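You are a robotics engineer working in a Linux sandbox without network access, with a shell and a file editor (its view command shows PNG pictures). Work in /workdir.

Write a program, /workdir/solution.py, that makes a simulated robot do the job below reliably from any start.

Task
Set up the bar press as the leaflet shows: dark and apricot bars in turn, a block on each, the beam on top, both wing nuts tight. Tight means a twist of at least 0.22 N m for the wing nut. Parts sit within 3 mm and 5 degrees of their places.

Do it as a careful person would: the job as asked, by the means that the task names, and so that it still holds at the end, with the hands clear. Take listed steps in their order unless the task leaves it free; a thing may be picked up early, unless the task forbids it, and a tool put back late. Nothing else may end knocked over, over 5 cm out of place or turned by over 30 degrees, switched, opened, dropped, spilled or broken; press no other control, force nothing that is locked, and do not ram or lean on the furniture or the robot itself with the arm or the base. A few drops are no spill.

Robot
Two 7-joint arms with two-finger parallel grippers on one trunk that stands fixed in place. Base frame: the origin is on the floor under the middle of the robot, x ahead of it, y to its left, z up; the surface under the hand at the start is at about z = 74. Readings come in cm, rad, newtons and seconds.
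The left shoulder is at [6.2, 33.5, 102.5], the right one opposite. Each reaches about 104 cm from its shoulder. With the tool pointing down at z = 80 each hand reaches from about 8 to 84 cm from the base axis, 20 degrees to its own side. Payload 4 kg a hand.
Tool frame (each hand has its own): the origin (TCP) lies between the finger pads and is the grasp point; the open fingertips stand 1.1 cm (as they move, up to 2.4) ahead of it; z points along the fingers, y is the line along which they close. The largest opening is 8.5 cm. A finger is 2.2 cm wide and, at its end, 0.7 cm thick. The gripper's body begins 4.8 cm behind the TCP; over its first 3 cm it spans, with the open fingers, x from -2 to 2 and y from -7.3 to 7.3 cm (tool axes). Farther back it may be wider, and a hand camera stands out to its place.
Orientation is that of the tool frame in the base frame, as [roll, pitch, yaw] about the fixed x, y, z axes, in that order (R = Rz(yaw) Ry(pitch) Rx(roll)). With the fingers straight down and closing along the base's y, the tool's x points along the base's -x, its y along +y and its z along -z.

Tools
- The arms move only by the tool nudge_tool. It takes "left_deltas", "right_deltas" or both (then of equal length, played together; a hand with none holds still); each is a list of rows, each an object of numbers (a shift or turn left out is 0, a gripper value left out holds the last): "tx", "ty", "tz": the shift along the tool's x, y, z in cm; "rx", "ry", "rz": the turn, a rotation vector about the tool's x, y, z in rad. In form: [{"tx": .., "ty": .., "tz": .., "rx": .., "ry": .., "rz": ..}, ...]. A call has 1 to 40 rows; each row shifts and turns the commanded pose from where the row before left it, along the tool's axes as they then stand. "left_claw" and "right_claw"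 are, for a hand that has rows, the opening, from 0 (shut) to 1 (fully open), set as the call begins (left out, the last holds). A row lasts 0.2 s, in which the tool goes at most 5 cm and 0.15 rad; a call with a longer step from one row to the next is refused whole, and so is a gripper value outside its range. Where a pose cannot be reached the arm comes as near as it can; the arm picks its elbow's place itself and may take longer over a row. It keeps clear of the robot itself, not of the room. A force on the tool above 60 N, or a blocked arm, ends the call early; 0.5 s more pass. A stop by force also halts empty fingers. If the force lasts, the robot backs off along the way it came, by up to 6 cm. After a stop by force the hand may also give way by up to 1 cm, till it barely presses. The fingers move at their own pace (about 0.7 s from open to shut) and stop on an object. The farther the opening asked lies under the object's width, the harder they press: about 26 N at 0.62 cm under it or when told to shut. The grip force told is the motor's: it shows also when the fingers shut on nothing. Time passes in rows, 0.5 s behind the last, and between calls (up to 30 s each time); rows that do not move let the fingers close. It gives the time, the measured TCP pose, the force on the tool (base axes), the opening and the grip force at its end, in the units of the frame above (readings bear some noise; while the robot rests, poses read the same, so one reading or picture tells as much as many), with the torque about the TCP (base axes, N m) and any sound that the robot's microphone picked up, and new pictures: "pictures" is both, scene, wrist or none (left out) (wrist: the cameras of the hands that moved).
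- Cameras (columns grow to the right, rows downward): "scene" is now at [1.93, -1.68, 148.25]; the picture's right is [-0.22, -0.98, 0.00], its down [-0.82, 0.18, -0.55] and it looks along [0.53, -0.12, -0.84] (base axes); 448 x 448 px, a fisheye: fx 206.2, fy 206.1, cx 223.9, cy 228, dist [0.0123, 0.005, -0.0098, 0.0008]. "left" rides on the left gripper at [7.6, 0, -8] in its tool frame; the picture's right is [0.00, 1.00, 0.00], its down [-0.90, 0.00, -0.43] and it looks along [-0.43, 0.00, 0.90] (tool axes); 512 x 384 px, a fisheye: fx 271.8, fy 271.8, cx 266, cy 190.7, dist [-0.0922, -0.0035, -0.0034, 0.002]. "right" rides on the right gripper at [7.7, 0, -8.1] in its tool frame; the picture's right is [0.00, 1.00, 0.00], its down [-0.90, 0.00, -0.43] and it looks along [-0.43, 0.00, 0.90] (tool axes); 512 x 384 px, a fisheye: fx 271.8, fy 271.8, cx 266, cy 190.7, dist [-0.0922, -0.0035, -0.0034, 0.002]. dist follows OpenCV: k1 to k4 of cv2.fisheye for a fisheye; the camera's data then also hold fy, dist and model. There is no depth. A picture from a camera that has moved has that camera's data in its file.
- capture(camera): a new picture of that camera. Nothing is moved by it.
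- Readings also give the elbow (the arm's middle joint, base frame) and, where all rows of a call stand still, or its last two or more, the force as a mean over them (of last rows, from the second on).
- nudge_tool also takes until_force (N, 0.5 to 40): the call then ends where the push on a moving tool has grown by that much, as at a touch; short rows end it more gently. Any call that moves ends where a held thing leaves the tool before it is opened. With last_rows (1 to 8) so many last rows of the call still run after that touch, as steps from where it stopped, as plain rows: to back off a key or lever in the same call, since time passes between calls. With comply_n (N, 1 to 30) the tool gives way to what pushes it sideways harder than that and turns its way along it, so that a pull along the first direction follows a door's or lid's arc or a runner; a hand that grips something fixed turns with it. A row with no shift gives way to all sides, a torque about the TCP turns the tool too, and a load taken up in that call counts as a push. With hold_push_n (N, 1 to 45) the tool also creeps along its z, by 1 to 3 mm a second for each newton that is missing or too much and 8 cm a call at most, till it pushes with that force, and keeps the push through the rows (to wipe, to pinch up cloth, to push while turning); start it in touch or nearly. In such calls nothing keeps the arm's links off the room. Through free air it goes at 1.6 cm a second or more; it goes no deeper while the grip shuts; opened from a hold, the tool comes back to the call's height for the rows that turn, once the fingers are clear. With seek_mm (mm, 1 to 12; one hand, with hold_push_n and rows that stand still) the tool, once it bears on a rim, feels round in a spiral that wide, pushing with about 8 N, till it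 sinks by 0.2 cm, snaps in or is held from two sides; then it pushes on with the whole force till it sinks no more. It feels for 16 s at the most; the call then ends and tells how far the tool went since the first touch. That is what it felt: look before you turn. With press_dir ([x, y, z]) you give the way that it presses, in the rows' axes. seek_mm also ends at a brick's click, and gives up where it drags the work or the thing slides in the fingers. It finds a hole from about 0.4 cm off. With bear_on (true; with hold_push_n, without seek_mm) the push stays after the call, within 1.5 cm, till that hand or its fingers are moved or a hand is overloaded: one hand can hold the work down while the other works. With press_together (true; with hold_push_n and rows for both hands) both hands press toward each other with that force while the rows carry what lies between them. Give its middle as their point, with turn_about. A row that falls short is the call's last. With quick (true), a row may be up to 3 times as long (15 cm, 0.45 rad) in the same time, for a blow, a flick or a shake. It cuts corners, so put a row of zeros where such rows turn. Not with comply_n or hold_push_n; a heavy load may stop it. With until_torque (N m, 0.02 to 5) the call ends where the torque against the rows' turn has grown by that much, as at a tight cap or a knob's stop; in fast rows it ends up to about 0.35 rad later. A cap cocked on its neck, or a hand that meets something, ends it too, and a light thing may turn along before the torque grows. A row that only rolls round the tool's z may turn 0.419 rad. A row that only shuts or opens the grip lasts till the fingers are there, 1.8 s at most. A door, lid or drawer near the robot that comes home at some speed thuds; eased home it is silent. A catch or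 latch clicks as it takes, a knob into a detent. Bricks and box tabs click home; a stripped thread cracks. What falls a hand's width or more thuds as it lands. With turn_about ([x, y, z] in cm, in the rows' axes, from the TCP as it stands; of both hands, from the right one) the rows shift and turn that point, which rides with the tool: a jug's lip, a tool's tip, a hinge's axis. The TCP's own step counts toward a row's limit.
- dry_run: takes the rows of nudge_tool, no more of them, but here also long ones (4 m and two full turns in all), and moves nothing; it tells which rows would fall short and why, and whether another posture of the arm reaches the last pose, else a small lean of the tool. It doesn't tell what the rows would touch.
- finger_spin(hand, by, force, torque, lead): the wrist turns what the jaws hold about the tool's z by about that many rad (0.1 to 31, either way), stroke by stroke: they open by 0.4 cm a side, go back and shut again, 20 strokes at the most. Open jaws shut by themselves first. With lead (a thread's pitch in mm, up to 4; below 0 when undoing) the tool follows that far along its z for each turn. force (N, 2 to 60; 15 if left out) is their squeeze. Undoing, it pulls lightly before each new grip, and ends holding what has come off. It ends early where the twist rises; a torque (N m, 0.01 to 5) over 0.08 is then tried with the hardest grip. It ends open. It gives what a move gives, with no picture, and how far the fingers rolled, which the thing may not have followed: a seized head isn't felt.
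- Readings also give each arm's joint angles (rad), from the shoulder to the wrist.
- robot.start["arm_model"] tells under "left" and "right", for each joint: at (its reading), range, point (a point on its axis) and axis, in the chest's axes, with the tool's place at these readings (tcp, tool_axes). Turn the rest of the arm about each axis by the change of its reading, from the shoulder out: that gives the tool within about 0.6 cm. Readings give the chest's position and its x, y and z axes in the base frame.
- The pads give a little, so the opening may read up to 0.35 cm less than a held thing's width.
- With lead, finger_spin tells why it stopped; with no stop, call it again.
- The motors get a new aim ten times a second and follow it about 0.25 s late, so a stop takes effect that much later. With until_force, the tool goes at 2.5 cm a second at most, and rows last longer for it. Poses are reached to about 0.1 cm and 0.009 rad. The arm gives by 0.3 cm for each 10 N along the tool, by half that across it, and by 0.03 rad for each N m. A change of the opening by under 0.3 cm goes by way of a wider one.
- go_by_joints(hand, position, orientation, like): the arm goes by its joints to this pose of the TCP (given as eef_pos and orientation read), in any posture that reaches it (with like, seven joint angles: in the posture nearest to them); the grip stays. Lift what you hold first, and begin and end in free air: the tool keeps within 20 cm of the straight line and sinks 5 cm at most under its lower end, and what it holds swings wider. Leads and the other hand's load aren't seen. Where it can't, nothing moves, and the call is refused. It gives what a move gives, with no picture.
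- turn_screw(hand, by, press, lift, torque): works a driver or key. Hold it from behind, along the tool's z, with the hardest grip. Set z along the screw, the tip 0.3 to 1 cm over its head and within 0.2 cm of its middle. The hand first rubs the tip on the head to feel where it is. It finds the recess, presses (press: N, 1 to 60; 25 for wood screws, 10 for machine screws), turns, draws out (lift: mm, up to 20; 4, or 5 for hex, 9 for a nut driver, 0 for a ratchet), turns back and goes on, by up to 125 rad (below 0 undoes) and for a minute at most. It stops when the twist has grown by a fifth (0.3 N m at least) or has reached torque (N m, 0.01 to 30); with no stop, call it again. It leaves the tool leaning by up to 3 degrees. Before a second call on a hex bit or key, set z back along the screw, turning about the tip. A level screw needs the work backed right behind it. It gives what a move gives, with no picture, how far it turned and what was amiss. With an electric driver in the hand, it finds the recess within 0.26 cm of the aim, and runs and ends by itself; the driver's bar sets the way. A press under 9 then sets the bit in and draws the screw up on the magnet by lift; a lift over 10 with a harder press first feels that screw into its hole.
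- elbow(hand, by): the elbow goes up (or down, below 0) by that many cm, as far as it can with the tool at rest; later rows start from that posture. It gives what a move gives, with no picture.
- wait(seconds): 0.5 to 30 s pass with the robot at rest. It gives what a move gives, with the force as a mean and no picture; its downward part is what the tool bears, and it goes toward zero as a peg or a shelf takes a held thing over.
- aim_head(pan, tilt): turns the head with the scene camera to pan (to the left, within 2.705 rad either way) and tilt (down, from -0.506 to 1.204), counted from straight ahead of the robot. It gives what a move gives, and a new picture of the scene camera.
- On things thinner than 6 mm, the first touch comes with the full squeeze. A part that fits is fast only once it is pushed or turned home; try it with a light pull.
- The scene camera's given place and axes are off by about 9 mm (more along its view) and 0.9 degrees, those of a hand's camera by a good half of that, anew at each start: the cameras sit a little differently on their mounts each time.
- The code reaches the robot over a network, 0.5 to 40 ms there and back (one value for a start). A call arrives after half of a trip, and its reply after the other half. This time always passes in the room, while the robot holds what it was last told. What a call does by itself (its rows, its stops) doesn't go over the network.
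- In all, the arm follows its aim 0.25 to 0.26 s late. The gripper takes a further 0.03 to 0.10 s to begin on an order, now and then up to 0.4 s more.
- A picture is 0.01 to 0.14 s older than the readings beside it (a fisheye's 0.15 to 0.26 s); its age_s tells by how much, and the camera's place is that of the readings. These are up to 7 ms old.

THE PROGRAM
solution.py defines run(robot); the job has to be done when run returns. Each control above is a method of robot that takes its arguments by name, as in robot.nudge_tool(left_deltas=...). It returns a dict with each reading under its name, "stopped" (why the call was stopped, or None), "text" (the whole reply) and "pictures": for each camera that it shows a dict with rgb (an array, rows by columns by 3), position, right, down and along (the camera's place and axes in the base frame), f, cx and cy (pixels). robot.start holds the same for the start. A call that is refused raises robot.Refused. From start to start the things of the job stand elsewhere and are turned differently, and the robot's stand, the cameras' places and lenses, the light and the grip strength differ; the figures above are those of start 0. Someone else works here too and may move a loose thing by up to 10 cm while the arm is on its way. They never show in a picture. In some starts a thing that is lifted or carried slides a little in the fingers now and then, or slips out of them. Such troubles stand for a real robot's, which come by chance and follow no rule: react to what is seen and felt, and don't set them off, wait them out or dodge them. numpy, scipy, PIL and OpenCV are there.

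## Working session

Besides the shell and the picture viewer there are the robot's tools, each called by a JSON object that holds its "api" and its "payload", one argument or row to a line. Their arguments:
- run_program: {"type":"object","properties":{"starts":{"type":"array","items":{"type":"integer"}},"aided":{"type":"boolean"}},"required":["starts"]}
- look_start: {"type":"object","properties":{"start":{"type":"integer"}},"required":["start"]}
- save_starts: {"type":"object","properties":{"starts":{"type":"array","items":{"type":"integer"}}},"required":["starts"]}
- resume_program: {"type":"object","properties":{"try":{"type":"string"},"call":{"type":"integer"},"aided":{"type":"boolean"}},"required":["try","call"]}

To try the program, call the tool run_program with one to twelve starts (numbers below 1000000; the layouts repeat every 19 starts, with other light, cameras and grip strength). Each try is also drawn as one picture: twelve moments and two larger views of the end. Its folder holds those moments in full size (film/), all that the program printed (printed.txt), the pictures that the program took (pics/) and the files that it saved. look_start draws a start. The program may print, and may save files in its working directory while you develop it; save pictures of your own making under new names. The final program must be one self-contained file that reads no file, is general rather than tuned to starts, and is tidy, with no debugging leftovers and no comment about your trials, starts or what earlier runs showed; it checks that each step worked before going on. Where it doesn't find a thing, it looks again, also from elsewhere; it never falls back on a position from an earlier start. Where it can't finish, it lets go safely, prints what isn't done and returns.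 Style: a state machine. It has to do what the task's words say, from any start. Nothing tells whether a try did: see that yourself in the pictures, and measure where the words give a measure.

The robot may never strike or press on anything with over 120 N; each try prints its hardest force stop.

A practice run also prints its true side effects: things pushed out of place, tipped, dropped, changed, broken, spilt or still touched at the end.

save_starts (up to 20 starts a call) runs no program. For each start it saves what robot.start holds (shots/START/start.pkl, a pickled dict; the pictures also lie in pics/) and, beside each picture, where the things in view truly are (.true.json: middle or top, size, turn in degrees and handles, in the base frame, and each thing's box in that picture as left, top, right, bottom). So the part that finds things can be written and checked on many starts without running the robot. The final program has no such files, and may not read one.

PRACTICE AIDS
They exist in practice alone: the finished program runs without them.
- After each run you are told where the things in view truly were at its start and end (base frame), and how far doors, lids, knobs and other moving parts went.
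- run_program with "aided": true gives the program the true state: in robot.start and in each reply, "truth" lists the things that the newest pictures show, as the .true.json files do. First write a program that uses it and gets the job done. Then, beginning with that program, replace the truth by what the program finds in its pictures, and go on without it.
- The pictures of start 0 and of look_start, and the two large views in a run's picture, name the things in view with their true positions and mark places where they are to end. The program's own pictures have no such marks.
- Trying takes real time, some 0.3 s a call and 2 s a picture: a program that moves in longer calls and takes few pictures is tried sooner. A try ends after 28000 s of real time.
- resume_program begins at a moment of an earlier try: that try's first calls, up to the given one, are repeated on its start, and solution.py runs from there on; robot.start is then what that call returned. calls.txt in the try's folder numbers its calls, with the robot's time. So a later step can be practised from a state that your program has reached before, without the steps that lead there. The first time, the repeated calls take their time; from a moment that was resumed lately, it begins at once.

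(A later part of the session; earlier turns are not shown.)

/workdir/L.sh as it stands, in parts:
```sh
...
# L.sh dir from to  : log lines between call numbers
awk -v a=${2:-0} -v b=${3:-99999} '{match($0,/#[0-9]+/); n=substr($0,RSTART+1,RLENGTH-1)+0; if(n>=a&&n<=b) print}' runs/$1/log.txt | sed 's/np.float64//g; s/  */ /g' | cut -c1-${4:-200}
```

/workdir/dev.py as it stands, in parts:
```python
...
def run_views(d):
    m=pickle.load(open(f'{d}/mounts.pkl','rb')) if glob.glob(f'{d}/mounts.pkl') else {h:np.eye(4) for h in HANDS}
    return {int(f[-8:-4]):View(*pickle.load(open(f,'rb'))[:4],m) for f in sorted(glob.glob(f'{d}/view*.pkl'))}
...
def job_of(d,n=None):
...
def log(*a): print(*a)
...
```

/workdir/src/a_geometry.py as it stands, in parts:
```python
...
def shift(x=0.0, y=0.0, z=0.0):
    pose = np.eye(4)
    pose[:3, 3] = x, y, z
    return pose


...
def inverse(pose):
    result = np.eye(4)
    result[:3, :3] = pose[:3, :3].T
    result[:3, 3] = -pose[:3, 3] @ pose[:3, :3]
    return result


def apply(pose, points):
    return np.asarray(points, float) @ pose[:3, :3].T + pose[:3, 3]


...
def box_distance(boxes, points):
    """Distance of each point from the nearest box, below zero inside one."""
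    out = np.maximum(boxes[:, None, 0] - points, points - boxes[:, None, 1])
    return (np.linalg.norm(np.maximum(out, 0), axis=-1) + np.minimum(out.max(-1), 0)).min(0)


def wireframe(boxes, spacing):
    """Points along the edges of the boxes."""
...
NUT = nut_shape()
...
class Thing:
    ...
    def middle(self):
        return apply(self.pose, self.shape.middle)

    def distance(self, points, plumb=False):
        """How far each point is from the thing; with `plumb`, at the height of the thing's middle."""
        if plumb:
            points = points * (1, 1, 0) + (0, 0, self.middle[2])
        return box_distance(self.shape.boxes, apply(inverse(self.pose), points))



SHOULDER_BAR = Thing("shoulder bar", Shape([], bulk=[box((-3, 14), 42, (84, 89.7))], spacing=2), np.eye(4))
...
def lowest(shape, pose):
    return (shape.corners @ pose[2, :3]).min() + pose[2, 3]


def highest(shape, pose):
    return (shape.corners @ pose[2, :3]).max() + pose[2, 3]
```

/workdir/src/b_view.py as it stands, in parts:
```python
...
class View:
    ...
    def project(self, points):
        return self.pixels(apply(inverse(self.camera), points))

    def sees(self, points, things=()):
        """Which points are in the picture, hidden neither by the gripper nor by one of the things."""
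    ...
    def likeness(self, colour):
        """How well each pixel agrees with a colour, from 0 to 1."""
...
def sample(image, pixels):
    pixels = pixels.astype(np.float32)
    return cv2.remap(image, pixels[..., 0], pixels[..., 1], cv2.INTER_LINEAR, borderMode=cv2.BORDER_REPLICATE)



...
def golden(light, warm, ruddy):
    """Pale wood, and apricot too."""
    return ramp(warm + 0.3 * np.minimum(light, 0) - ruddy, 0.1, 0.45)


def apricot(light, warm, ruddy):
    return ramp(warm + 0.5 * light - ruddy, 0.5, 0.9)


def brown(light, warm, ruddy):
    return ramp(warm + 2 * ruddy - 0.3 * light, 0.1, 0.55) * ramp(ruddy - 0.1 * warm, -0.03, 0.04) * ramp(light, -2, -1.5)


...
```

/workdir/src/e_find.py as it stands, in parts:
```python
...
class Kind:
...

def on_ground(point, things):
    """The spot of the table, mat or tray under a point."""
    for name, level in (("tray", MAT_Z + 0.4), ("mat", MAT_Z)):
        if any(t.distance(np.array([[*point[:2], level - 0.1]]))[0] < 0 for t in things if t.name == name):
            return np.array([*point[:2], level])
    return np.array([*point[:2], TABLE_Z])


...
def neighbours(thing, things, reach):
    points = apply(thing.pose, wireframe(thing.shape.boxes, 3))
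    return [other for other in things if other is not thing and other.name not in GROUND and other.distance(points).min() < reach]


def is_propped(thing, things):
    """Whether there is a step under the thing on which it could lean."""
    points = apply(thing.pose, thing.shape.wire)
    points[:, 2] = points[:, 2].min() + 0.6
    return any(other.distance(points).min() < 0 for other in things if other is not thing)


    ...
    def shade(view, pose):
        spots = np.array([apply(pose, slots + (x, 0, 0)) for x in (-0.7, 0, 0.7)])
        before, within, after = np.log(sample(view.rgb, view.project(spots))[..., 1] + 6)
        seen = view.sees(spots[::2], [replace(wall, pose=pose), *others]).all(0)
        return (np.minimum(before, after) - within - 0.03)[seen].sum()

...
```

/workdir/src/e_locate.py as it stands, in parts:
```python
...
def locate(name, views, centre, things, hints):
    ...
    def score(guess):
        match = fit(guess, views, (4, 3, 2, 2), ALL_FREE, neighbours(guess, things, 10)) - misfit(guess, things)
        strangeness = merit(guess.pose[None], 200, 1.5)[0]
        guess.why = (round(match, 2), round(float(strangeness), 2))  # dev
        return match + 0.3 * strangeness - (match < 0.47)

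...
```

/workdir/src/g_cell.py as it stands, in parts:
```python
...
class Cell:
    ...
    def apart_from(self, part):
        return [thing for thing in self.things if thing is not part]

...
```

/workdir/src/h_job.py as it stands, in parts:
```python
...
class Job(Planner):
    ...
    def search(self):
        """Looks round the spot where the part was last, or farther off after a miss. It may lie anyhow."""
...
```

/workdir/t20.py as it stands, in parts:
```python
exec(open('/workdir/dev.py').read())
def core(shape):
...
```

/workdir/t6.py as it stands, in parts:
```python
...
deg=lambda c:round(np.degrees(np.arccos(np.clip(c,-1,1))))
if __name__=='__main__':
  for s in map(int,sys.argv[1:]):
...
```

```bash
cd /workdir; python - <<'E'
def sub(p,a,b):
    s=open(p).read(); assert a in s,(p,a); open(p,'w').write(s.replace(a,b))
sub('src/a_geometry.py','''        """How far each point is from the thing; with `plumb`, at the height of the thing's middle."""
        if plumb:
            points = points * (1, 1, 0) + (0, 0, self.middle[2])
        return box_distance(self.shape.boxes, apply(inverse(self.pose), points))


''','''        """How far each point is from the thing; with `plumb`, as seen from above."""
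        if plumb:
            heights = np.linspace(lowest(self.shape, self.pose) + 0.2, highest(self.shape, self.pose) - 0.2, 3)
            return np.min([self.distance(points * (1, 1, 0) + (0, 0, z)) for z in heights], axis=0)
        return box_distance(self.shape.boxes, apply(inverse(self.pose), points))

''')
sub('src/b_view.py','''def brown(light''','''def wooden(light, warm, ruddy):
    return golden(light, warm, ruddy) - apricot(light, warm, ruddy)


def brown(light''')
sub('src/e_find.py','''def is_propped(''','''def coat(thing, views, others):
    """How well the thing's faces, as far as they are seen, agree with the colour of its kind."""
    if thing.name not in COATS:
        return 1.0
    core = apply(thing.pose, wireframe(thing.shape.boxes + [[0.5], [-0.5]], 1.0))
    shades = [sample(view.likeness(COATS[thing.name]), view.project(core)[None])[0, view.sees(core, others)] for view in views]
    return sum(shade.sum() for shade in shades) / max(1, sum(map(len, shades)))


def is_propped(''')
sub('src/e_find.py','''

def on_ground(''','''COATS = {"apricot bar": apricot, "block": wooden, "dark bar": brown, "beam": brown}


def on_ground(''')
sub('src/e_locate.py','''guess.why = (round(match, 2), round(float(strangeness), 2))  # dev''','''guess.why = (round(match, 2), round(float(strangeness), 2), round(float(coat(guess, views, neighbours(guess, things, 10))), 2))  # dev''')
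E
cat > t21.py <<'E'
exec(open('/workdir/dev.py').read())
import sys,re
def searches(d):
    L=open(d+'/log.txt').read().split('\n'); out=[]
    for i,l in enumerate(L):
        if l.endswith('> search'):
            a=int(re.search(r'#(\d+)',l)[1]); nxt=next((m for m in L[i+1:i+14] if 'locate' in m),None)
            if nxt: out.append((a,int(re.search(r'#(\d+)',nxt)[1]),nxt))
    return out
class Done(Exception): pass
if __name__=='__main__':
  names=sys.argv[1].split(',')
  for d in sys.argv[2:]:
    d='runs/'+d; V=run_views(d)
    for a,b,line in searches(d):
        if not any('locate '+n in line for n in names): continue
        job=job_of(d,a); views=[V[k] for k in V if a<k<=b]
        old=eval(line[line.index('[(',20):])[0]
        t=views[0].tool; cs=[apply(v.tool,(7.6-0.26*24,0,0.966*24-8)) for v in views]; centre=np.median(cs,0)
        job.look_round=lambda *a,**k:views; job.go_for=lambda p:None
        if job.part is None or np.linalg.norm((job.part.middle-centre)[:2])>6:
            job.things=job.apart_from(job.part); job.part=Thing('x',NUT,shift(*centre))
        print(d[5:],a,'old',old,end=' '); t0=time.time()
        try: job.search()
        except Setback as e: print('   ',e)
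E
(python t21.py apricot,dark,block 031_start28 > /tmp/a.txt 2>&1 & python t21.py apricot,dark,block 031_start32 031_start19 031_start29 031_start31 > /tmp/b.txt 2>&1; wait); cut -c1-250 /tmp/a.txt /tmp/b.txt
```

```text
031_start28 462 old (0, -0.43, 0.45, 0.39, [43.9, 25.5, 75.4])   locate dark bar 1 [(9, -0.42, 0.1, 1.58, 0.56, [60.8, 25.0, 76.1]), (0, -0.45, 0.44, 0.38, 0.12, [43.9, 25.5, 75.4]), (10, -0.48, 0.03, 1.65, 0.55, [60.8, 26.1, 76.1])]
    no dark bar is to be seen
031_start28 547 old (0, -1.26, -0.43, 0.56, [66.2, 25.0, 75.0])   locate dark bar 1 [(0, -0.69, 0.23, 0.24, 0.57, [61.1, 24.8, 76.2]), (11, -1.69, -1.21, 1.74, 0.0, [79.2, 14.9, 78.6]), (7, -1.74, -1.25, 1.71, 0.0, [79.2, 14.7, 78.4])]
    no dark bar is to be seen
031_start28 601 old (10, -0.33, 0.33, 1.12, [52.6, 24.4, 76.2])   locate dark bar 1 [(0, 0.73, 0.57, 0.53, 0.52, [61.1, 27.0, 75.4]), (10, -0.34, 0.32, 1.15, 0.18, [52.8, 24.3, 76.6]), (7, -0.35, 0.32, 1.11, 0.19, [52.8, 24.3, 76.6])]
    no dark bar is to be seen
031_start28 686 old (6, 0.9, 0.61, 0.97, [57.0, -0.6, 80.7])   locate apricot bar 0 [(10, 0.96, 0.65, 1.02, 0.0, [56.9, -0.3, 80.9]), (11, 0.92, 0.61, 1.03, 0.0, [56.9, -1.1, 81.2]), (8, 0.91, 0.61, 0.99, 0.0, [56.9, -0.6, 80.7])]
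031_start28 714 old (13, 1.1, 0.47, 2.1, [56.5, -2.2, 80.8])   locate apricot bar 1 [(12, 1.13, 0.49, 2.14, 0.0, [56.5, -2.2, 80.8]), (10, 1.07, 0.57, 1.64, 0.0, [56.4, -1.9, 81.3]), (1, 1.05, 0.56, 1.63, 0.01, [56.6, -1.5, 80.3])]
031_start28 780 old (10, 1.19, 0.58, 2.02, [57.1, 2.1, 80.6])   locate apricot bar 1 [(7, 1.23, 0.61, 2.07, 0.32, [57.1, 2.1, 80.6]), (9, 1.18, 0.58, 2.0, 0.34, [57.1, 2.1, 80.5]), (1, 1.16, 0.56, 2.01, 0.0, [57.3, -1.2, 80.7])]
031_start28 810 old (6, 1.02, 0.58, 1.47, [57.0, 6.7, 80.8])   locate apricot bar 1 [(11, 1.01, 0.58, 1.45, 0.0, [57.0, 6.7, 80.8]), (7, 1.0, 0.51, 1.62, 0.0, [57.3, 6.8, 80.8]), (9, 0.99, 0.49, 1.66, 0.0, [57.1, 0.1, 80.4])]
031_start28 831 old (0, 1.44, 0.81, 2.07, [75.4, -8.1, 75.8])   locate apricot bar 0 [(7, 1.09, 0.79, 1.0, 0.0, [57.1, -0.7, 80.3]), (0, 1.01, 0.54, 1.57, 0.0, [57.2, -0.2, 80.9]), (5, 0.99, 0.62, 1.21, 0.0, [57.6, -0.8, 80.3])]
031_start28 895 old (10, -0.91, -0.43, 1.76, [81.5, -5.9, 79.8])   locate apricot bar 0 [(8, -0.92, -0.42, 1.66, 0.03, [81.4, -5.9, 79.8]), (2, -0.93, -0.44, 1.69, 0.03, [81.4, -5.9, 79.8]), (10, -0.93, -0.43, 1.68, 0.03, [81.4, -5.9, 79.8])]
    no apricot bar is to be seen
031_start28 1044 old (3, 1.58, 0.79, 2.63, [71.1, -26.1, 75.9])   locate block 1 [(4, 1.58, 0.79, 2.63, 0.63, [71.1, -26.1, 75.9]), (3, 1.57, 0.78, 2.63, 0.63, [71.1, -26.1, 75.9]), (2, 1.57, 0.78, 2.63, 0.63, [71.1, -26.1, 75.9])]
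031_start28 1148 old (0, 1.31, 0.81, 1.67, [76.3, -8.1, 75.4])   locate block 1 [(0, 1.31, 0.8, 1.67, 0.59, [76.3, -8.1, 75.4]), (7, -0.26, 0.33, 1.37, 0.35, [76.9, 13.1, 80.0]), (9, -0.5, 0.12, 1.27, 0.39, [77.1, 13.4, 80.1])]
031_start32 292 old (0, 1.08, 0.83, 0.82, [56.7, 6.5, 78.8])   locate dark bar 3 [(0, 1.08, 0.83, 0.82, 0.59, [56.7, 6.5, 78.8]), (5, 0.9, 0.56, 1.13, 0.5, [56.5, 6.8, 80.4]), (11, 0.87, 0.52, 1.15, 0.51, [57.1, 6.8, 80.6])]
031_start32 339 old (6, 1.38, 0.86, 1.72, [60.5, -15.2, 77.5])   locate apricot bar 3 [(11, 1.38, 0.86, 1.73, 0.82, [60.5, -15.2, 77.5]), (7, 1.38, 0.86, 1.72, 0.82, [60.5, -15.2, 77.5]), (2, 1.38, 0.86, 1.72, 0.82, [60.5, -15.2, 77.5])]
031_start32 405 old (0, 0.82, 0.61, 0.71, [56.7, -0.8, 78.7])   locate dark bar 1 [(0, 0.82, 0.61, 0.71, 0.58, [56.7, -0.8, 78.7]), (2, -0.3, 0.42, 0.95, 0.41, [56.6, 6.9, 80.7]), (7, -0.35, 0.43, 0.75, 0.49, [56.6, 6.6, 80.4])]
031_start32 454 old (1, 1.64, 0.83, 2.72, [40.4, 36.5, 76.4])   locate apricot bar 1 [(8, 1.64, 0.83, 2.72, 0.95, [40.4, 36.5, 76.4]), (9, 1.64, 0.83, 2.72, 0.95, [40.4, 36.5, 76.4]), (4, 1.64, 0.83, 2.72, 0.95, [40.4, 36.5, 76.4])]
031_start32 518 old (6, 1.19, 0.72, 1.56, [56.9, 6.7, 82.1])   locate block 5 [(11, 1.18, 0.72, 1.56, 0.52, [56.9, 6.7, 82.1]), (6, 1.18, 0.71, 1.56, 0.52, [56.9, 6.7, 82.1]), (5, 1.18, 0.71, 1.56, 0.52, [56.9, 6.7, 82.1])]
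031_start32 604 old (5, 1.66, 0.82, 2.81, [44.3, -17.1, 77.2])   locate block 1 [(8, 1.65, 0.82, 2.79, 0.65, [44.3, -17.1, 77.2]), (4, 1.65, 0.82, 2.79, 0.65, [44.3, -17.1, 77.2]), (10, 1.65, 0.82, 2.79, 0.65, [44.3, -17.1, 77.2])]
031_start19 511 old (3, 1.58, 0.8, 2.6, [35.1, -23.2, 77.3])   locate block 1 [(6, 1.58, 0.8, 2.6, 0.74, [35.1, -23.2, 77.3]), (4, 1.58, 0.8, 2.6, 0.74, [35.1, -23.2, 77.3]), (3, 1.57, 0.8, 2.59, 0.74, [35.1, -23.2, 77.3])]
031_start19 618 old (1, 1.71, 0.81, 2.98, [40.3, -41.6, 77.3])   locate block 1 [(2, 1.71, 0.81, 2.98, 0.77, [40.3, -41.6, 77.3]), (3, 1.71, 0.81, 2.98, 0.77, [40.3, -41.6, 77.3]), (4, 1.7, 0.81, 2.98, 0.77, [40.3, -41.6, 77.3])]
031_start19 647 old (1, 1.52, 0.75, 2.54, [35.7, -37.1, 76.9])   locate block 1 [(6, 1.51, 0.75, 2.53, 0.59, [35.7, -37.1, 76.9]), (3, 1.51, 0.75, 2.53, 0.59, [35.7, -37.1, 76.9]), (10, 1.51, 0.76, 2.52, 0.59, [35.7, -37.1, 76.9])]
031_start19 729 old (0, 1.7, 0.8, 2.99, [55.6, -51.3, 75.6])   locate block 1 [(0, 1.7, 0.81, 2.99, 0.78, [55.6, -51.3, 75.6]), (9, 1.7, 0.8, 3.0, 0.78, [55.6, -51.3, 75.6]), (10, 1.7, 0.8, 2.99, 0.78, [55.6, -51.3, 75.6])]
031_start29 506 old (0, 1.7, 0.83, 2.88, [29.6, -26.9, 77.2])   locate block 1 [(0, 1.7, 0.83, 2.88, 0.73, [29.6, -26.9, 77.2]), (8, 1.7, 0.84, 2.86, 0.73, [29.6, -26.9, 77.2]), (3, 1.7, 0.84, 2.87, 0.73, [29.6, -26.9, 77.2])]
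031_start29 514 old (0, 1.7, 0.83, 2.88, [29.6, -26.9, 77.2])   locate block 1 [(0, 1.7, 0.83, 2.88, 0.73, [29.6, -26.9, 77.2]), (8, 1.7, 0.84, 2.86, 0.73, [29.6, -26.9, 77.2]), (3, 1.7, 0.84, 2.87, 0.73, [29.6, -26.9, 77.2])]
031_start29 519 old (0, 1.7, 0.83, 2.88, [29.6, -26.9, 77.2])   locate block 1 [(0, 1.7, 0.83, 2.88, 0.73, [29.6, -26.9, 77.2]), (8, 1.7, 0.84, 2.86, 0.73, [29.6, -26.9, 77.2]), (3, 1.7, 0.84, 2.87, 0.73, [29.6, -26.9, 77.2])]
031_start29 584 old (7, 1.71, 0.86, 2.82, [36.9, -33.1, 77.2])   locate block 1 [(10, 1.71, 0.86, 2.82, 0.75, [36.9, -33.1, 77.2]), (7, 1.7, 0.86, 2.79, 0.75, [36.9, -33.1, 77.2]), (0, 1.7, 0.86, 2.79, 0.75, [36.9, -33.1, 77.2])]
031_start31 344 old (0, 1.24, 0.66, 1.92, [49.7, -43.2, 75.0])   locate dark bar 1 [(1, 1.24, 0.66, 1.93, 0.79, [49.7, -43.2, 75.0]), (2, 1.24, 0.66, 1.93, 0.79, [49.7, -43.2, 75.0]), (0, 1.23, 0.66, 1.92, 0.79, [49.7, -43.2, 75.0])]
```

```bash
cd /workdir; ls; wc -l src/*.py; cat build.sh
```

```text
L.sh
build.sh
dev.py
devrun.py
ex1.py
ex2.py
ex3.py
ex4.py
ex5.py
ex6.py
ex7.py
ex8.py
ex9.py
exnut.py
lib0.py
m1.py
m2.py
m3.py
m4.py
m5.py
m6.py
meas.py
pics
resume.txt
runs
scen.json
shots
solution.py
src
start0
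t1.py
t10.py
t11.py
t12.py
t13.py
t14.py
t15.py
t16.py
t17.py
t18.py
t19.py
t2.py
t20.py
t21.py
t3.py
t4.py
t5.py
t6.py
t7.py
t8.py
t9.py
tools.py
upto.txt
v
   285 src/a_geometry.py
   158 src/b_view.py
    90 src/c_fit.py
   225 src/d_arms.py
   165 src/e_find.py
   131 src/e_locate.py
   129 src/f_grips.py
   140 src/g_cell.py
   190 src/g_plan.py
   573 src/h_job.py
  2086 total
#!/bin/bash
# usage: build.sh dev | final   -> solution.py
cd /workdir
python - "$@" <<'Q'
import sys,glob,re
final=sys.argv[1]=='final'
parts=[open(f).read().strip('\n') for f in sorted(glob.glob('src/*.py'))+([] if final else ['devrun.py'])]
text='\n\n\n'.join(parts)+'\n'
if final:
    text='\n'.join(l for l in text.split('\n') if not re.match(r'\s*log(_state)?\(',l) and not l.endswith('# dev'))
open('solution.py','w').write(text)
Q
python -c "import ast;ast.parse(open('solution.py').read())" && wc -l solution.py
```

```bash
cd /workdir; cat src/a_geometry.py src/b_view.py
```

```text
"""Set up the bar press: side walls, cross plates, bars, blocks, beam and wing nuts.

Lengths are in cm, angles in rad, forces in N. A pose is a 4 x 4 matrix in the robot's base frame.
"""
import functools
import itertools
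from collections import Counter
from dataclasses import dataclass, replace

import cv2
import numpy as np
from scipy.spatial import cKDTree
from scipy.spatial.distance import cdist
from scipy.spatial.transform import Rotation

HANDS = ("left", "right")
SIDES = {"left": 1, "right": -1}
FULL_OPENING = 8.5
TABLE_Z = 74.0
MAT_Z = 75.4
FREE_AIR_Z = 87.5
WORK_AREA = ((15.0, 92.0), (-70.0, 62.0))

# The press, measured from the middle of the base's top face; x runs along the grooves.
BASE_HEIGHT = 2.35
GROOVE_Y = 4.5
GROOVE_DEPTH = 0.95
SLOT_PITCH = 3.55
MOULD_TOP = 3.45
STUD_X = 10.8
SHOULDER_TOP = 5.6
STUD_TOP = 8.2


# ---------------------------------------------------------------- poses

def shift(x=0.0, y=0.0, z=0.0):
    pose = np.eye(4)
    pose[:3, 3] = x, y, z
    return pose


def turn(x=0.0, y=0.0, z=0.0):
    """The turn given by a rotation vector."""
    pose = np.eye(4)
    pose[:3, :3] = cv2.Rodrigues(np.array([x, y, z], float))[0]
    return pose


def small_step(vector):
    return shift(*vector[:3]) @ turn(*vector[3:])


def inverse(pose):
    result = np.eye(4)
    result[:3, :3] = pose[:3, :3].T
    result[:3, 3] = -pose[:3, 3] @ pose[:3, :3]
    return result


def apply(pose, points):
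    return np.asarray(points, float) @ pose[:3, :3].T + pose[:3, 3]


def rotation_vector(pose):
    return Rotation.from_matrix(pose[:3, :3]).as_rotvec()


def gap(a, b):
    """Distance and angle between two poses."""
    step = inverse(a) @ b
    return np.linalg.norm(step[:3, 3]), np.linalg.norm(rotation_vector(step))


def heading(pose):
    return np.arctan2(pose[1, 0], pose[0, 0])


def unit(vectors):
    return vectors / (np.linalg.norm(vectors, axis=-1, keepdims=True) + 1e-12)


def wrap(angle):
    return (angle + np.pi) % (2 * np.pi) - np.pi


HALF_TURN = turn(z=np.pi)
FINGERS_DOWN = turn(y=np.pi)


# ---------------------------------------------------------------- shapes

def box(x, y, z):
    """A box from three (low, high) spans; a single number is a half width about zero."""
    return np.array([(-s, s) if np.isscalar(s) else sorted(s) for s in (x, y, z)], float).T


def ray_hits(boxes, origin, rays, reach=np.inf):
    """Which rays from the origin meet one of the boxes within `reach` ray lengths."""
    scale = 1 / np.where(np.abs(rays) < 1e-9, 1e-9, rays)
    hit = np.zeros(rays.shape[:-1], bool)
    for low, high in boxes:
        a, b = (low - origin) * scale, (high - origin) * scale
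        enter, leave = np.minimum(a, b).max(-1), np.maximum(a, b).min(-1)
        hit |= (enter < leave) & (leave > 0) & (enter < reach)
    return hit


def box_distance(boxes, points):
    """Distance of each point from the nearest box, below zero inside one."""
    out = np.maximum(boxes[:, None, 0] - points, points - boxes[:, None, 1])
    return (np.linalg.norm(np.maximum(out, 0), axis=-1) + np.minimum(out.max(-1), 0)).min(0)


def wireframe(boxes, spacing):
    """Points along the edges of the boxes."""
    points = []
    for low, high in boxes:
        for k in range(3):
            ticks = [np.linspace(low[i], high[i], 2 + (i == k) * int((high[i] - low[i]) / spacing)) for i in range(3)]
            points.append(np.stack(np.meshgrid(*ticks), -1).reshape(-1, 3))
    return np.concatenate(points)


class Shape:
    """A rigid thing made of boxes, with sample points along its outer edges.

    `lines` are lists of points, joined by further edges. `bulk` are boxes that hide things
    and are in the way, but have no edges of their own. `rounding` is the radius of the edges.
    """

    def __init__(self, boxes, lines=(), bulk=(), rounding=0.0, spacing=0.4):
        self.rounding = rounding
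        self.boxes = np.array(list(boxes) + list(bulk))
        self.low, self.high = self.boxes[:, 0].min(0), self.boxes[:, 1].max(0)
        self.middle = (self.low + self.high) / 2
        self.corners, self.wire = np.unique(wireframe(self.boxes, 1e3), axis=0), wireframe(self.boxes, spacing)
        samples = [s for b in boxes for s in self._box_edges(b, spacing)]
        for a, b in (pair for line in lines for pair in zip(np.array(line), np.array(line)[1:])):
            count = max(1, round(np.linalg.norm(b - a) / spacing))
            samples += [(a + (b - a) * (k + 0.5) / count, unit(b - a), np.zeros((2, 3))) for k in range(count)]
        self.points, self.tangents, self.faces = (np.array([each[k] for each in samples], float) for k in range(3))

    def _box_edges(self, bounds, spacing):
        """Yields point, tangent and the two vectors that lead across the faces beside the edge."""
        size, axes = bounds[1] - bounds[0], np.eye(3)
        for k, (i, j) in enumerate([(1, 2), (0, 2), (0, 1)]):
            count = max(2, int(size[k] / spacing))
            margin = min(0.15 + self.rounding, 0.35 * size[k])
            for side_i, side_j in itertools.product((0, 1), repeat=2):
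                out_i, out_j = axes[i] * (2 * side_i - 1), axes[j] * (2 * side_j - 1)
                corner = axes[i] * bounds[side_i, i] + axes[j] * bounds[side_j, j]
                for along in np.linspace(bounds[0, k] + margin, bounds[1, k] - margin, count):
                    point = corner + axes[k] * along
                    beside = point + 0.02 * np.array([out_i - out_j, out_j - out_i, out_i + out_j])
                    if box_distance(self.boxes, beside).min() > 0:
                        yield point, axes[k], np.array([-out_i * size[i], -out_j * size[j]])


class Rack(Shape):
    """A block with slits along x in which parts stand. Its sizes in x and y are half sizes."""

    def __init__(self, slits, slit_width, length, width, floor, top):
        self.slits = slits
        cuts = [-width] + [y + side * slit_width for y in slits for side in (-1, 1)] + [width]
        ribs = [box(length, span, (floor, top)) for span in zip(cuts[::2], cuts[1::2])]
        super().__init__([box(length, width, (0, floor))] + ribs)


def circle(x, z, radius):
    return [(x + radius * np.cos(a), radius * np.sin(a), z) for a in np.linspace(0, 2 * np.pi, 25)]


def base_shape():
    top, sides = (-GROOVE_DEPTH, 0), (-1, 1)
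    boxes = [box(12.8, 6.6, (-BASE_HEIGHT, -GROOVE_DEPTH)), box(8.86, GROOVE_Y - 0.56, top)]
    boxes += [box(8.86, (s * (GROOVE_Y + 0.56), s * 6.6), top) for s in sides]
    boxes += [box((s * 8.86, s * 12.8), 6.6, top) for s in sides]
    posts = [box((s * STUD_X - r, s * STUD_X + r), r, (0, height))
             for s in sides for r, height in ((0.8, SHOULDER_TOP), (0.4, STUD_TOP))]
    return Shape(boxes, bulk=posts, spacing=0.6)


def wall_shape():
    """The slots are on the side of -y."""
    cuts = [-8.8] + [k * SLOT_PITCH + s * 0.205 for k in range(-2, 3) for s in (-1, 1)] + [8.8]
    ribs = [box(span, (-0.5, -0.08), (0, 4.4)) for span in zip(cuts[::2], cuts[1::2])]
    return Shape([box(8.8, (-0.08, 0.5), (0, 4.4))] + ribs)


def nut_shape():
    """The wings stand out along x."""
    wing = [(0.95, 0.15), (2.0, 1.05), (2.12, 1.85), (1.85, 2.25), (1.4, 2.3), (1.05, 1.9), (0.85, 1.1)]
    lines = [[(s * x, y, z) for x, z in wing] for s in (-1, 1) for y in (-0.18, 0.18)]
    lines += [circle(0, z, radius) for z in (0, 1.05) for radius in (0.44, 0.86)]
    bulk = [box(x, y, (0, 1.05)) for x, y in ((0.82, 0.3), (0.62, 0.62), (0.3, 0.82))]
    bulk += [box((s * 0.95, s * 2.0), 0.18, (1.05, 2.15)) for s in (-1, 1)]
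    return Shape([], lines, bulk, spacing=0.15)


BASE = base_shape()
NUT = nut_shape()
WALL = wall_shape()
PLATE = Shape([box(4.35, 0.15, (0, 3.6))], spacing=0.25)
RACKS = {WALL: Rack((-2.4, 2.4), 0.55, 5.0, 4.1, 0.5, 1.6), PLATE: Rack(3.4 * np.arange(-2, 3), 0.22, 2.8, 7.8, 0.4, 1.4)}
BAR = Shape([box(3.8, 1.5, (0, 2.0))], rounding=0.45, spacing=0.25)
BLOCK = Shape([box(3.9, 1.55, (0, 1.6)), box(2.55, 0.8, (1.6, 3.6))], spacing=0.25)
BEAM = Shape([box(12.6, 1.4, (0, 1.6))], [circle(s * STUD_X, 1.6, 0.46) for s in (-1, 1)])
LEAFLET = Shape([box(21, (0, 0.1), (0, 29.7))], bulk=[box(20.9, (0.1, 8), (0, 29.6))], spacing=1.5)
MAT = Shape([box(42, 18, (-1.4, 0))], spacing=1.5)
TRAY = Shape([box(12, 5.75, (0, 0.4))] + [box(12, (s * 5.35, s * 5.75), (0.4, 1.2)) for s in (-1, 1)]
             + [box((s * 11.6, s * 12), 5.35, (0.4, 1.2)) for s in (-1, 1)], spacing=0.8)


def fingertip_reach(opening):
    """How far the fingertips stand ahead of the TCP: they swing on links."""
    return np.sqrt(5.67 ** 2 - (opening / 2 - 0.55) ** 2) - 3.2


def finger_boxes(opening, closing_to=None):
    """The fingers at this opening, with their tips as far ahead as they will be once they close."""
    tip, inner = fingertip_reach(closing_to or opening), opening / 2
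    steps = [(1.1, 0.7, 0, 0.4), (1.1, 1.25, 0.4, 3.8), (1.9, 1.5, 3.8, 7.0), (1.4, 3.1, 4.2, 5.6),
             (1.4, 3.1 + 0.3 * (4.25 - inner), 5.6, 7.0)]
    return np.array([box(width, (s * inner, s * (inner + thick)), (tip - far, tip - near))
                     for width, thick, near, far in steps for s in (-1, 1)])


def palm_boxes(opening):
    return np.array([box(2.0, 6.4 + 0.9 * opening / FULL_OPENING, (-10, -4.8)), box(4.0, 4.4, (-16, -7.8))])


WRIST_BOXES = np.array([box((3.6, 10.7), 2.9, (-13.4, -6.1)), box(5.2, 5.2, (-36, -13.6))])


@dataclass(eq=False)
class Thing:
    name: str
    shape: Shape
    pose: np.ndarray

    @property
    def middle(self):
        return apply(self.pose, self.shape.middle)

    def distance(self, points, plumb=False):
        """How far each point is from the thing; with `plumb`, as seen from above."""
        if plumb:
            heights = np.linspace(lowest(self.shape, self.pose) + 0.2, highest(self.shape, self.pose) - 0.2, 3)
            return np.min([self.distance(points * (1, 1, 0) + (0, 0, z)) for z in heights], axis=0)
        return box_distance(self.shape.boxes, apply(inverse(self.pose), points))


SHOULDER_BAR = Thing("shoulder bar", Shape([], bulk=[box((-3, 14), 42, (84, 89.7))], spacing=2), np.eye(4))
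TABLE = Thing("table", Shape([], bulk=[box((19, 120), 90, (70, TABLE_Z))], spacing=50), np.eye(4))


def clearance(shape, pose, things):
    """How near a shape at that pose comes to any of the things, up to 3 cm; below zero if it cuts into one."""
    wire, nearest = apply(pose, shape.wire), 3.0
    low, high = wire.min(0) - nearest, wire.max(0) + nearest
    for thing in things:
        corners = apply(thing.pose, thing.shape.corners)
        if (corners.min(0) < high).all() and (corners.max(0) > low).all():
            close = wire[((wire > corners.min(0) - nearest) & (wire < corners.max(0) + nearest)).all(1)]
            nearest = thing.distance(close).min(initial=nearest)
            if nearest < 0:
                break
            edges = apply(inverse(pose) @ thing.pose, thing.shape.wire)
            edges = edges[((edges > shape.low - nearest) & (edges < shape.high + nearest)).all(1)]
            nearest = box_distance(shape.boxes, edges).min(initial=nearest)
    return nearest


@functools.cache
def hand_shape(opening=FULL_OPENING, closing_to=None):
    return Shape([], bulk=[*finger_boxes(opening, closing_to), *palm_boxes(opening), *WRIST_BOXES], spacing=0.5)


def lowest(shape, pose):
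    return (shape.corners @ pose[2, :3]).min() + pose[2, 3]


def highest(shape, pose):
    return (shape.corners @ pose[2, :3]).max() + pose[2, 3]
# ---------------------------------------------------------------- pictures

def camera_pose(picture):
    pose = shift(*picture["position"])
    pose[:3, :3] = Rotation.from_matrix(np.array([picture["right"], picture["down"], picture["along"]]).T).as_matrix()
    return pose


class View:
    """A picture from a hand camera. `mounts` holds, by hand, the camera's pose in the tool frame."""

    def __init__(self, picture, hand, tool, opening, mounts):
        self.hand, self.tool, self.opening, self.mounts = hand, tool, opening, mounts
        self.rgb = np.asarray(picture["rgb"]).astype(np.float32)
        self.focal = np.array([picture["f"], picture.get("fy", picture["f"])])
        self.centre = np.array([picture["cx"], picture["cy"]])
        self.lens = np.r_[np.array(picture["dist"])[::-1], 1.0]
        self.gripper = np.concatenate([finger_boxes(opening), palm_boxes(FULL_OPENING)]) + [[-0.15], [0.15]]
        self.tones, self.likenesses = None, {}

    @property
    def camera(self):
        return self.tool @ self.mounts[self.hand]

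    def pixels(self, local):
        """Fisheye projection of points in the camera's own frame."""
        radius = np.hypot(local[..., 0], local[..., 1]) + 1e-12
        angle = np.arctan2(radius, local[..., 2])
        bent = angle * np.polyval(self.lens, np.minimum(angle, 1.5) ** 2)
        return self.centre + self.focal * local[..., :2] * (bent / radius)[..., None]

    def project(self, points):
        return self.pixels(apply(inverse(self.camera), points))

    def sees(self, points, things=()):
        """Which points are in the picture, hidden neither by the gripper nor by one of the things."""
        eye = self.camera[:3, 3]
        pixels = self.project(points)
        seen = ((pixels > 5) & (pixels < np.array(self.rgb.shape[1::-1]) - 6)).all(-1)
        seen &= np.linalg.norm(pixels - self.centre, axis=-1) < 0.9 * self.focal[0]
        rays = points - eye
        reach = 1 - 0.1 / np.linalg.norm(rays, axis=-1)
        for pose, boxes in [(self.tool, self.gripper)] + [(t.pose, t.shape.boxes) for t in things]:
            seen &= ~ray_hits(boxes, apply(inverse(pose), eye), rays @ pose[:3, :3], reach)
        return seen

    def likeness(self, colour):
        """How well each pixel agrees with a colour, from 0 to 1."""
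        if self.tones is None:
            logs = np.log(self.rgb + 6)
            ground = level_grid(around(self.camera[:3, 3], 30), 1.0, MAT_Z)
            ground = ground[self.sees(ground) & (ground[..., 0] > WORK_AREA[0][0] + 10)]
            grey = sample(logs, self.project(ground)[None])[0]
            red, green, blue = np.moveaxis(logs - np.median(grey, axis=0), -1, 0)
            self.tones = dict(light=green, warm=red - blue, ruddy=red - 2 * green + blue)
        if colour not in self.likenesses:
            self.likenesses[colour] = colour(**self.tones).astype(np.float32)
        return self.likenesses[colour]


def level_grid(area, cell, z):
    """The middles of the cells of a level grid over ((x from, to), (y from, to)), in rows of x."""
    ticks = [np.arange(low + cell / 2, high, cell) for low, high in area]
    return np.stack(np.meshgrid(*ticks, [z], indexing="ij"), -1)[:, :, 0]


def around(point, radius):
    return np.round(point[:2])[:, None] + (-radius, radius)


def sample(image, pixels):
    pixels = pixels.astype(np.float32)
    return cv2.remap(image, pixels[..., 0], pixels[..., 1], cv2.INTER_LINEAR, borderMode=cv2.BORDER_REPLICATE)



def ramp(values, low, high):
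    return ((values - low) / (high - low)).clip(0, 1)


def golden(light, warm, ruddy):
    """Pale wood, and apricot too."""
    return ramp(warm + 0.3 * np.minimum(light, 0) - ruddy, 0.1, 0.45)


def apricot(light, warm, ruddy):
    return ramp(warm + 0.5 * light - ruddy, 0.5, 0.9)


def wooden(light, warm, ruddy):
    return golden(light, warm, ruddy) - apricot(light, warm, ruddy)


def brown(light, warm, ruddy):
    return ramp(warm + 2 * ruddy - 0.3 * light, 0.1, 0.55) * ramp(ruddy - 0.1 * warm, -0.03, 0.04) * ramp(light, -2, -1.5)


def dark(light, warm, ruddy):
    return np.maximum(brown(light, warm, ruddy), ramp(-light, 0.35, 0.9))


def white(light, warm, ruddy):
    return ramp(light - np.maximum(warm - 0.1, 0), 0.0, 0.55)


def printed(light, warm, ruddy):
    return np.maximum(ramp(light, 0.1, 0.35), golden(light, warm, ruddy))


def bluish(light, warm, ruddy):
    return ramp(-warm, -0.12, 0.18)


def busy(light, warm, ruddy):
    """Small glints and shades, as on a shiny nut."""
    return 2 * np.sqrt(np.maximum(cv2.cornerMinEigenVal(np.float32(light.clip(-1.2, 1)), 9, 3), 0))


def steel(light, warm, ruddy):
    return ramp(light - np.maximum(warm - 0.1, 0), -0.5, 0.8) - brown(light, warm, ruddy)


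class Plan:
    """The views laid over one another on a level plane; what lies at that level shows sharply."""

    CELL = 0.25

    def __init__(self, views, area, z, things=()):
        self.points = level_grid(area, self.CELL, z)
        coarse = level_grid(area, 1.0, z)
        self.layers = []
        for view in views:
            rays = view.camera[:3, 3] - coarse
            weight = cv2.erode(view.sees(coarse, things) * rays[..., 2] ** 4 / (rays ** 2).sum(-1) ** 3, None)
            if weight.any():
                self.layers.append([view] + [cv2.resize(a.astype(np.float32), self.points.shape[1::-1])
                                             for a in (view.project(coarse), weight)])
        self.weight = sum((weight for _, _, weight in self.layers), np.full(self.points.shape[:2], 1e-9))

    def paint(self, colour):
        return sum(sample(view.likeness(colour), pixels) * weight for view, pixels, weight in self.layers) / self.weight

    def respond(self, picture, stencil, yaws):
        """The best answer of the picture to a stencil at each place, and the yaw that gives it.

        A stencil is a list of (weight, boxes): it adds up the weighted means over those areas.
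        """
        radius = np.ceil(max(np.linalg.norm(np.array(boxes), axis=-1).max() for _, boxes in stencil))
        cells = level_grid(around(np.zeros(2), radius + self.CELL / 2), self.CELL, 0)
        best, best_yaw = np.full(picture.shape, -np.inf), np.zeros(picture.shape)
        for yaw in yaws:
            turned = apply(turn(z=-yaw), cells.reshape(-1, 3))
            covers = [(weight, ramp(-box_distance(np.array(boxes), turned), -0.12, 0.12)) for weight, boxes in stencil]
            kernel = sum(weight * cover / cover.sum() for weight, cover in covers).reshape(cells.shape[:2])
            answer = cv2.filter2D(picture.astype(np.float32), -1, kernel.astype(np.float32))
            best_yaw[answer > best] = yaw
            best = np.maximum(best, answer)
        return best * cv2.erode(np.float32(self.weight > 1e-6), np.ones((13, 13))), best_yaw
```

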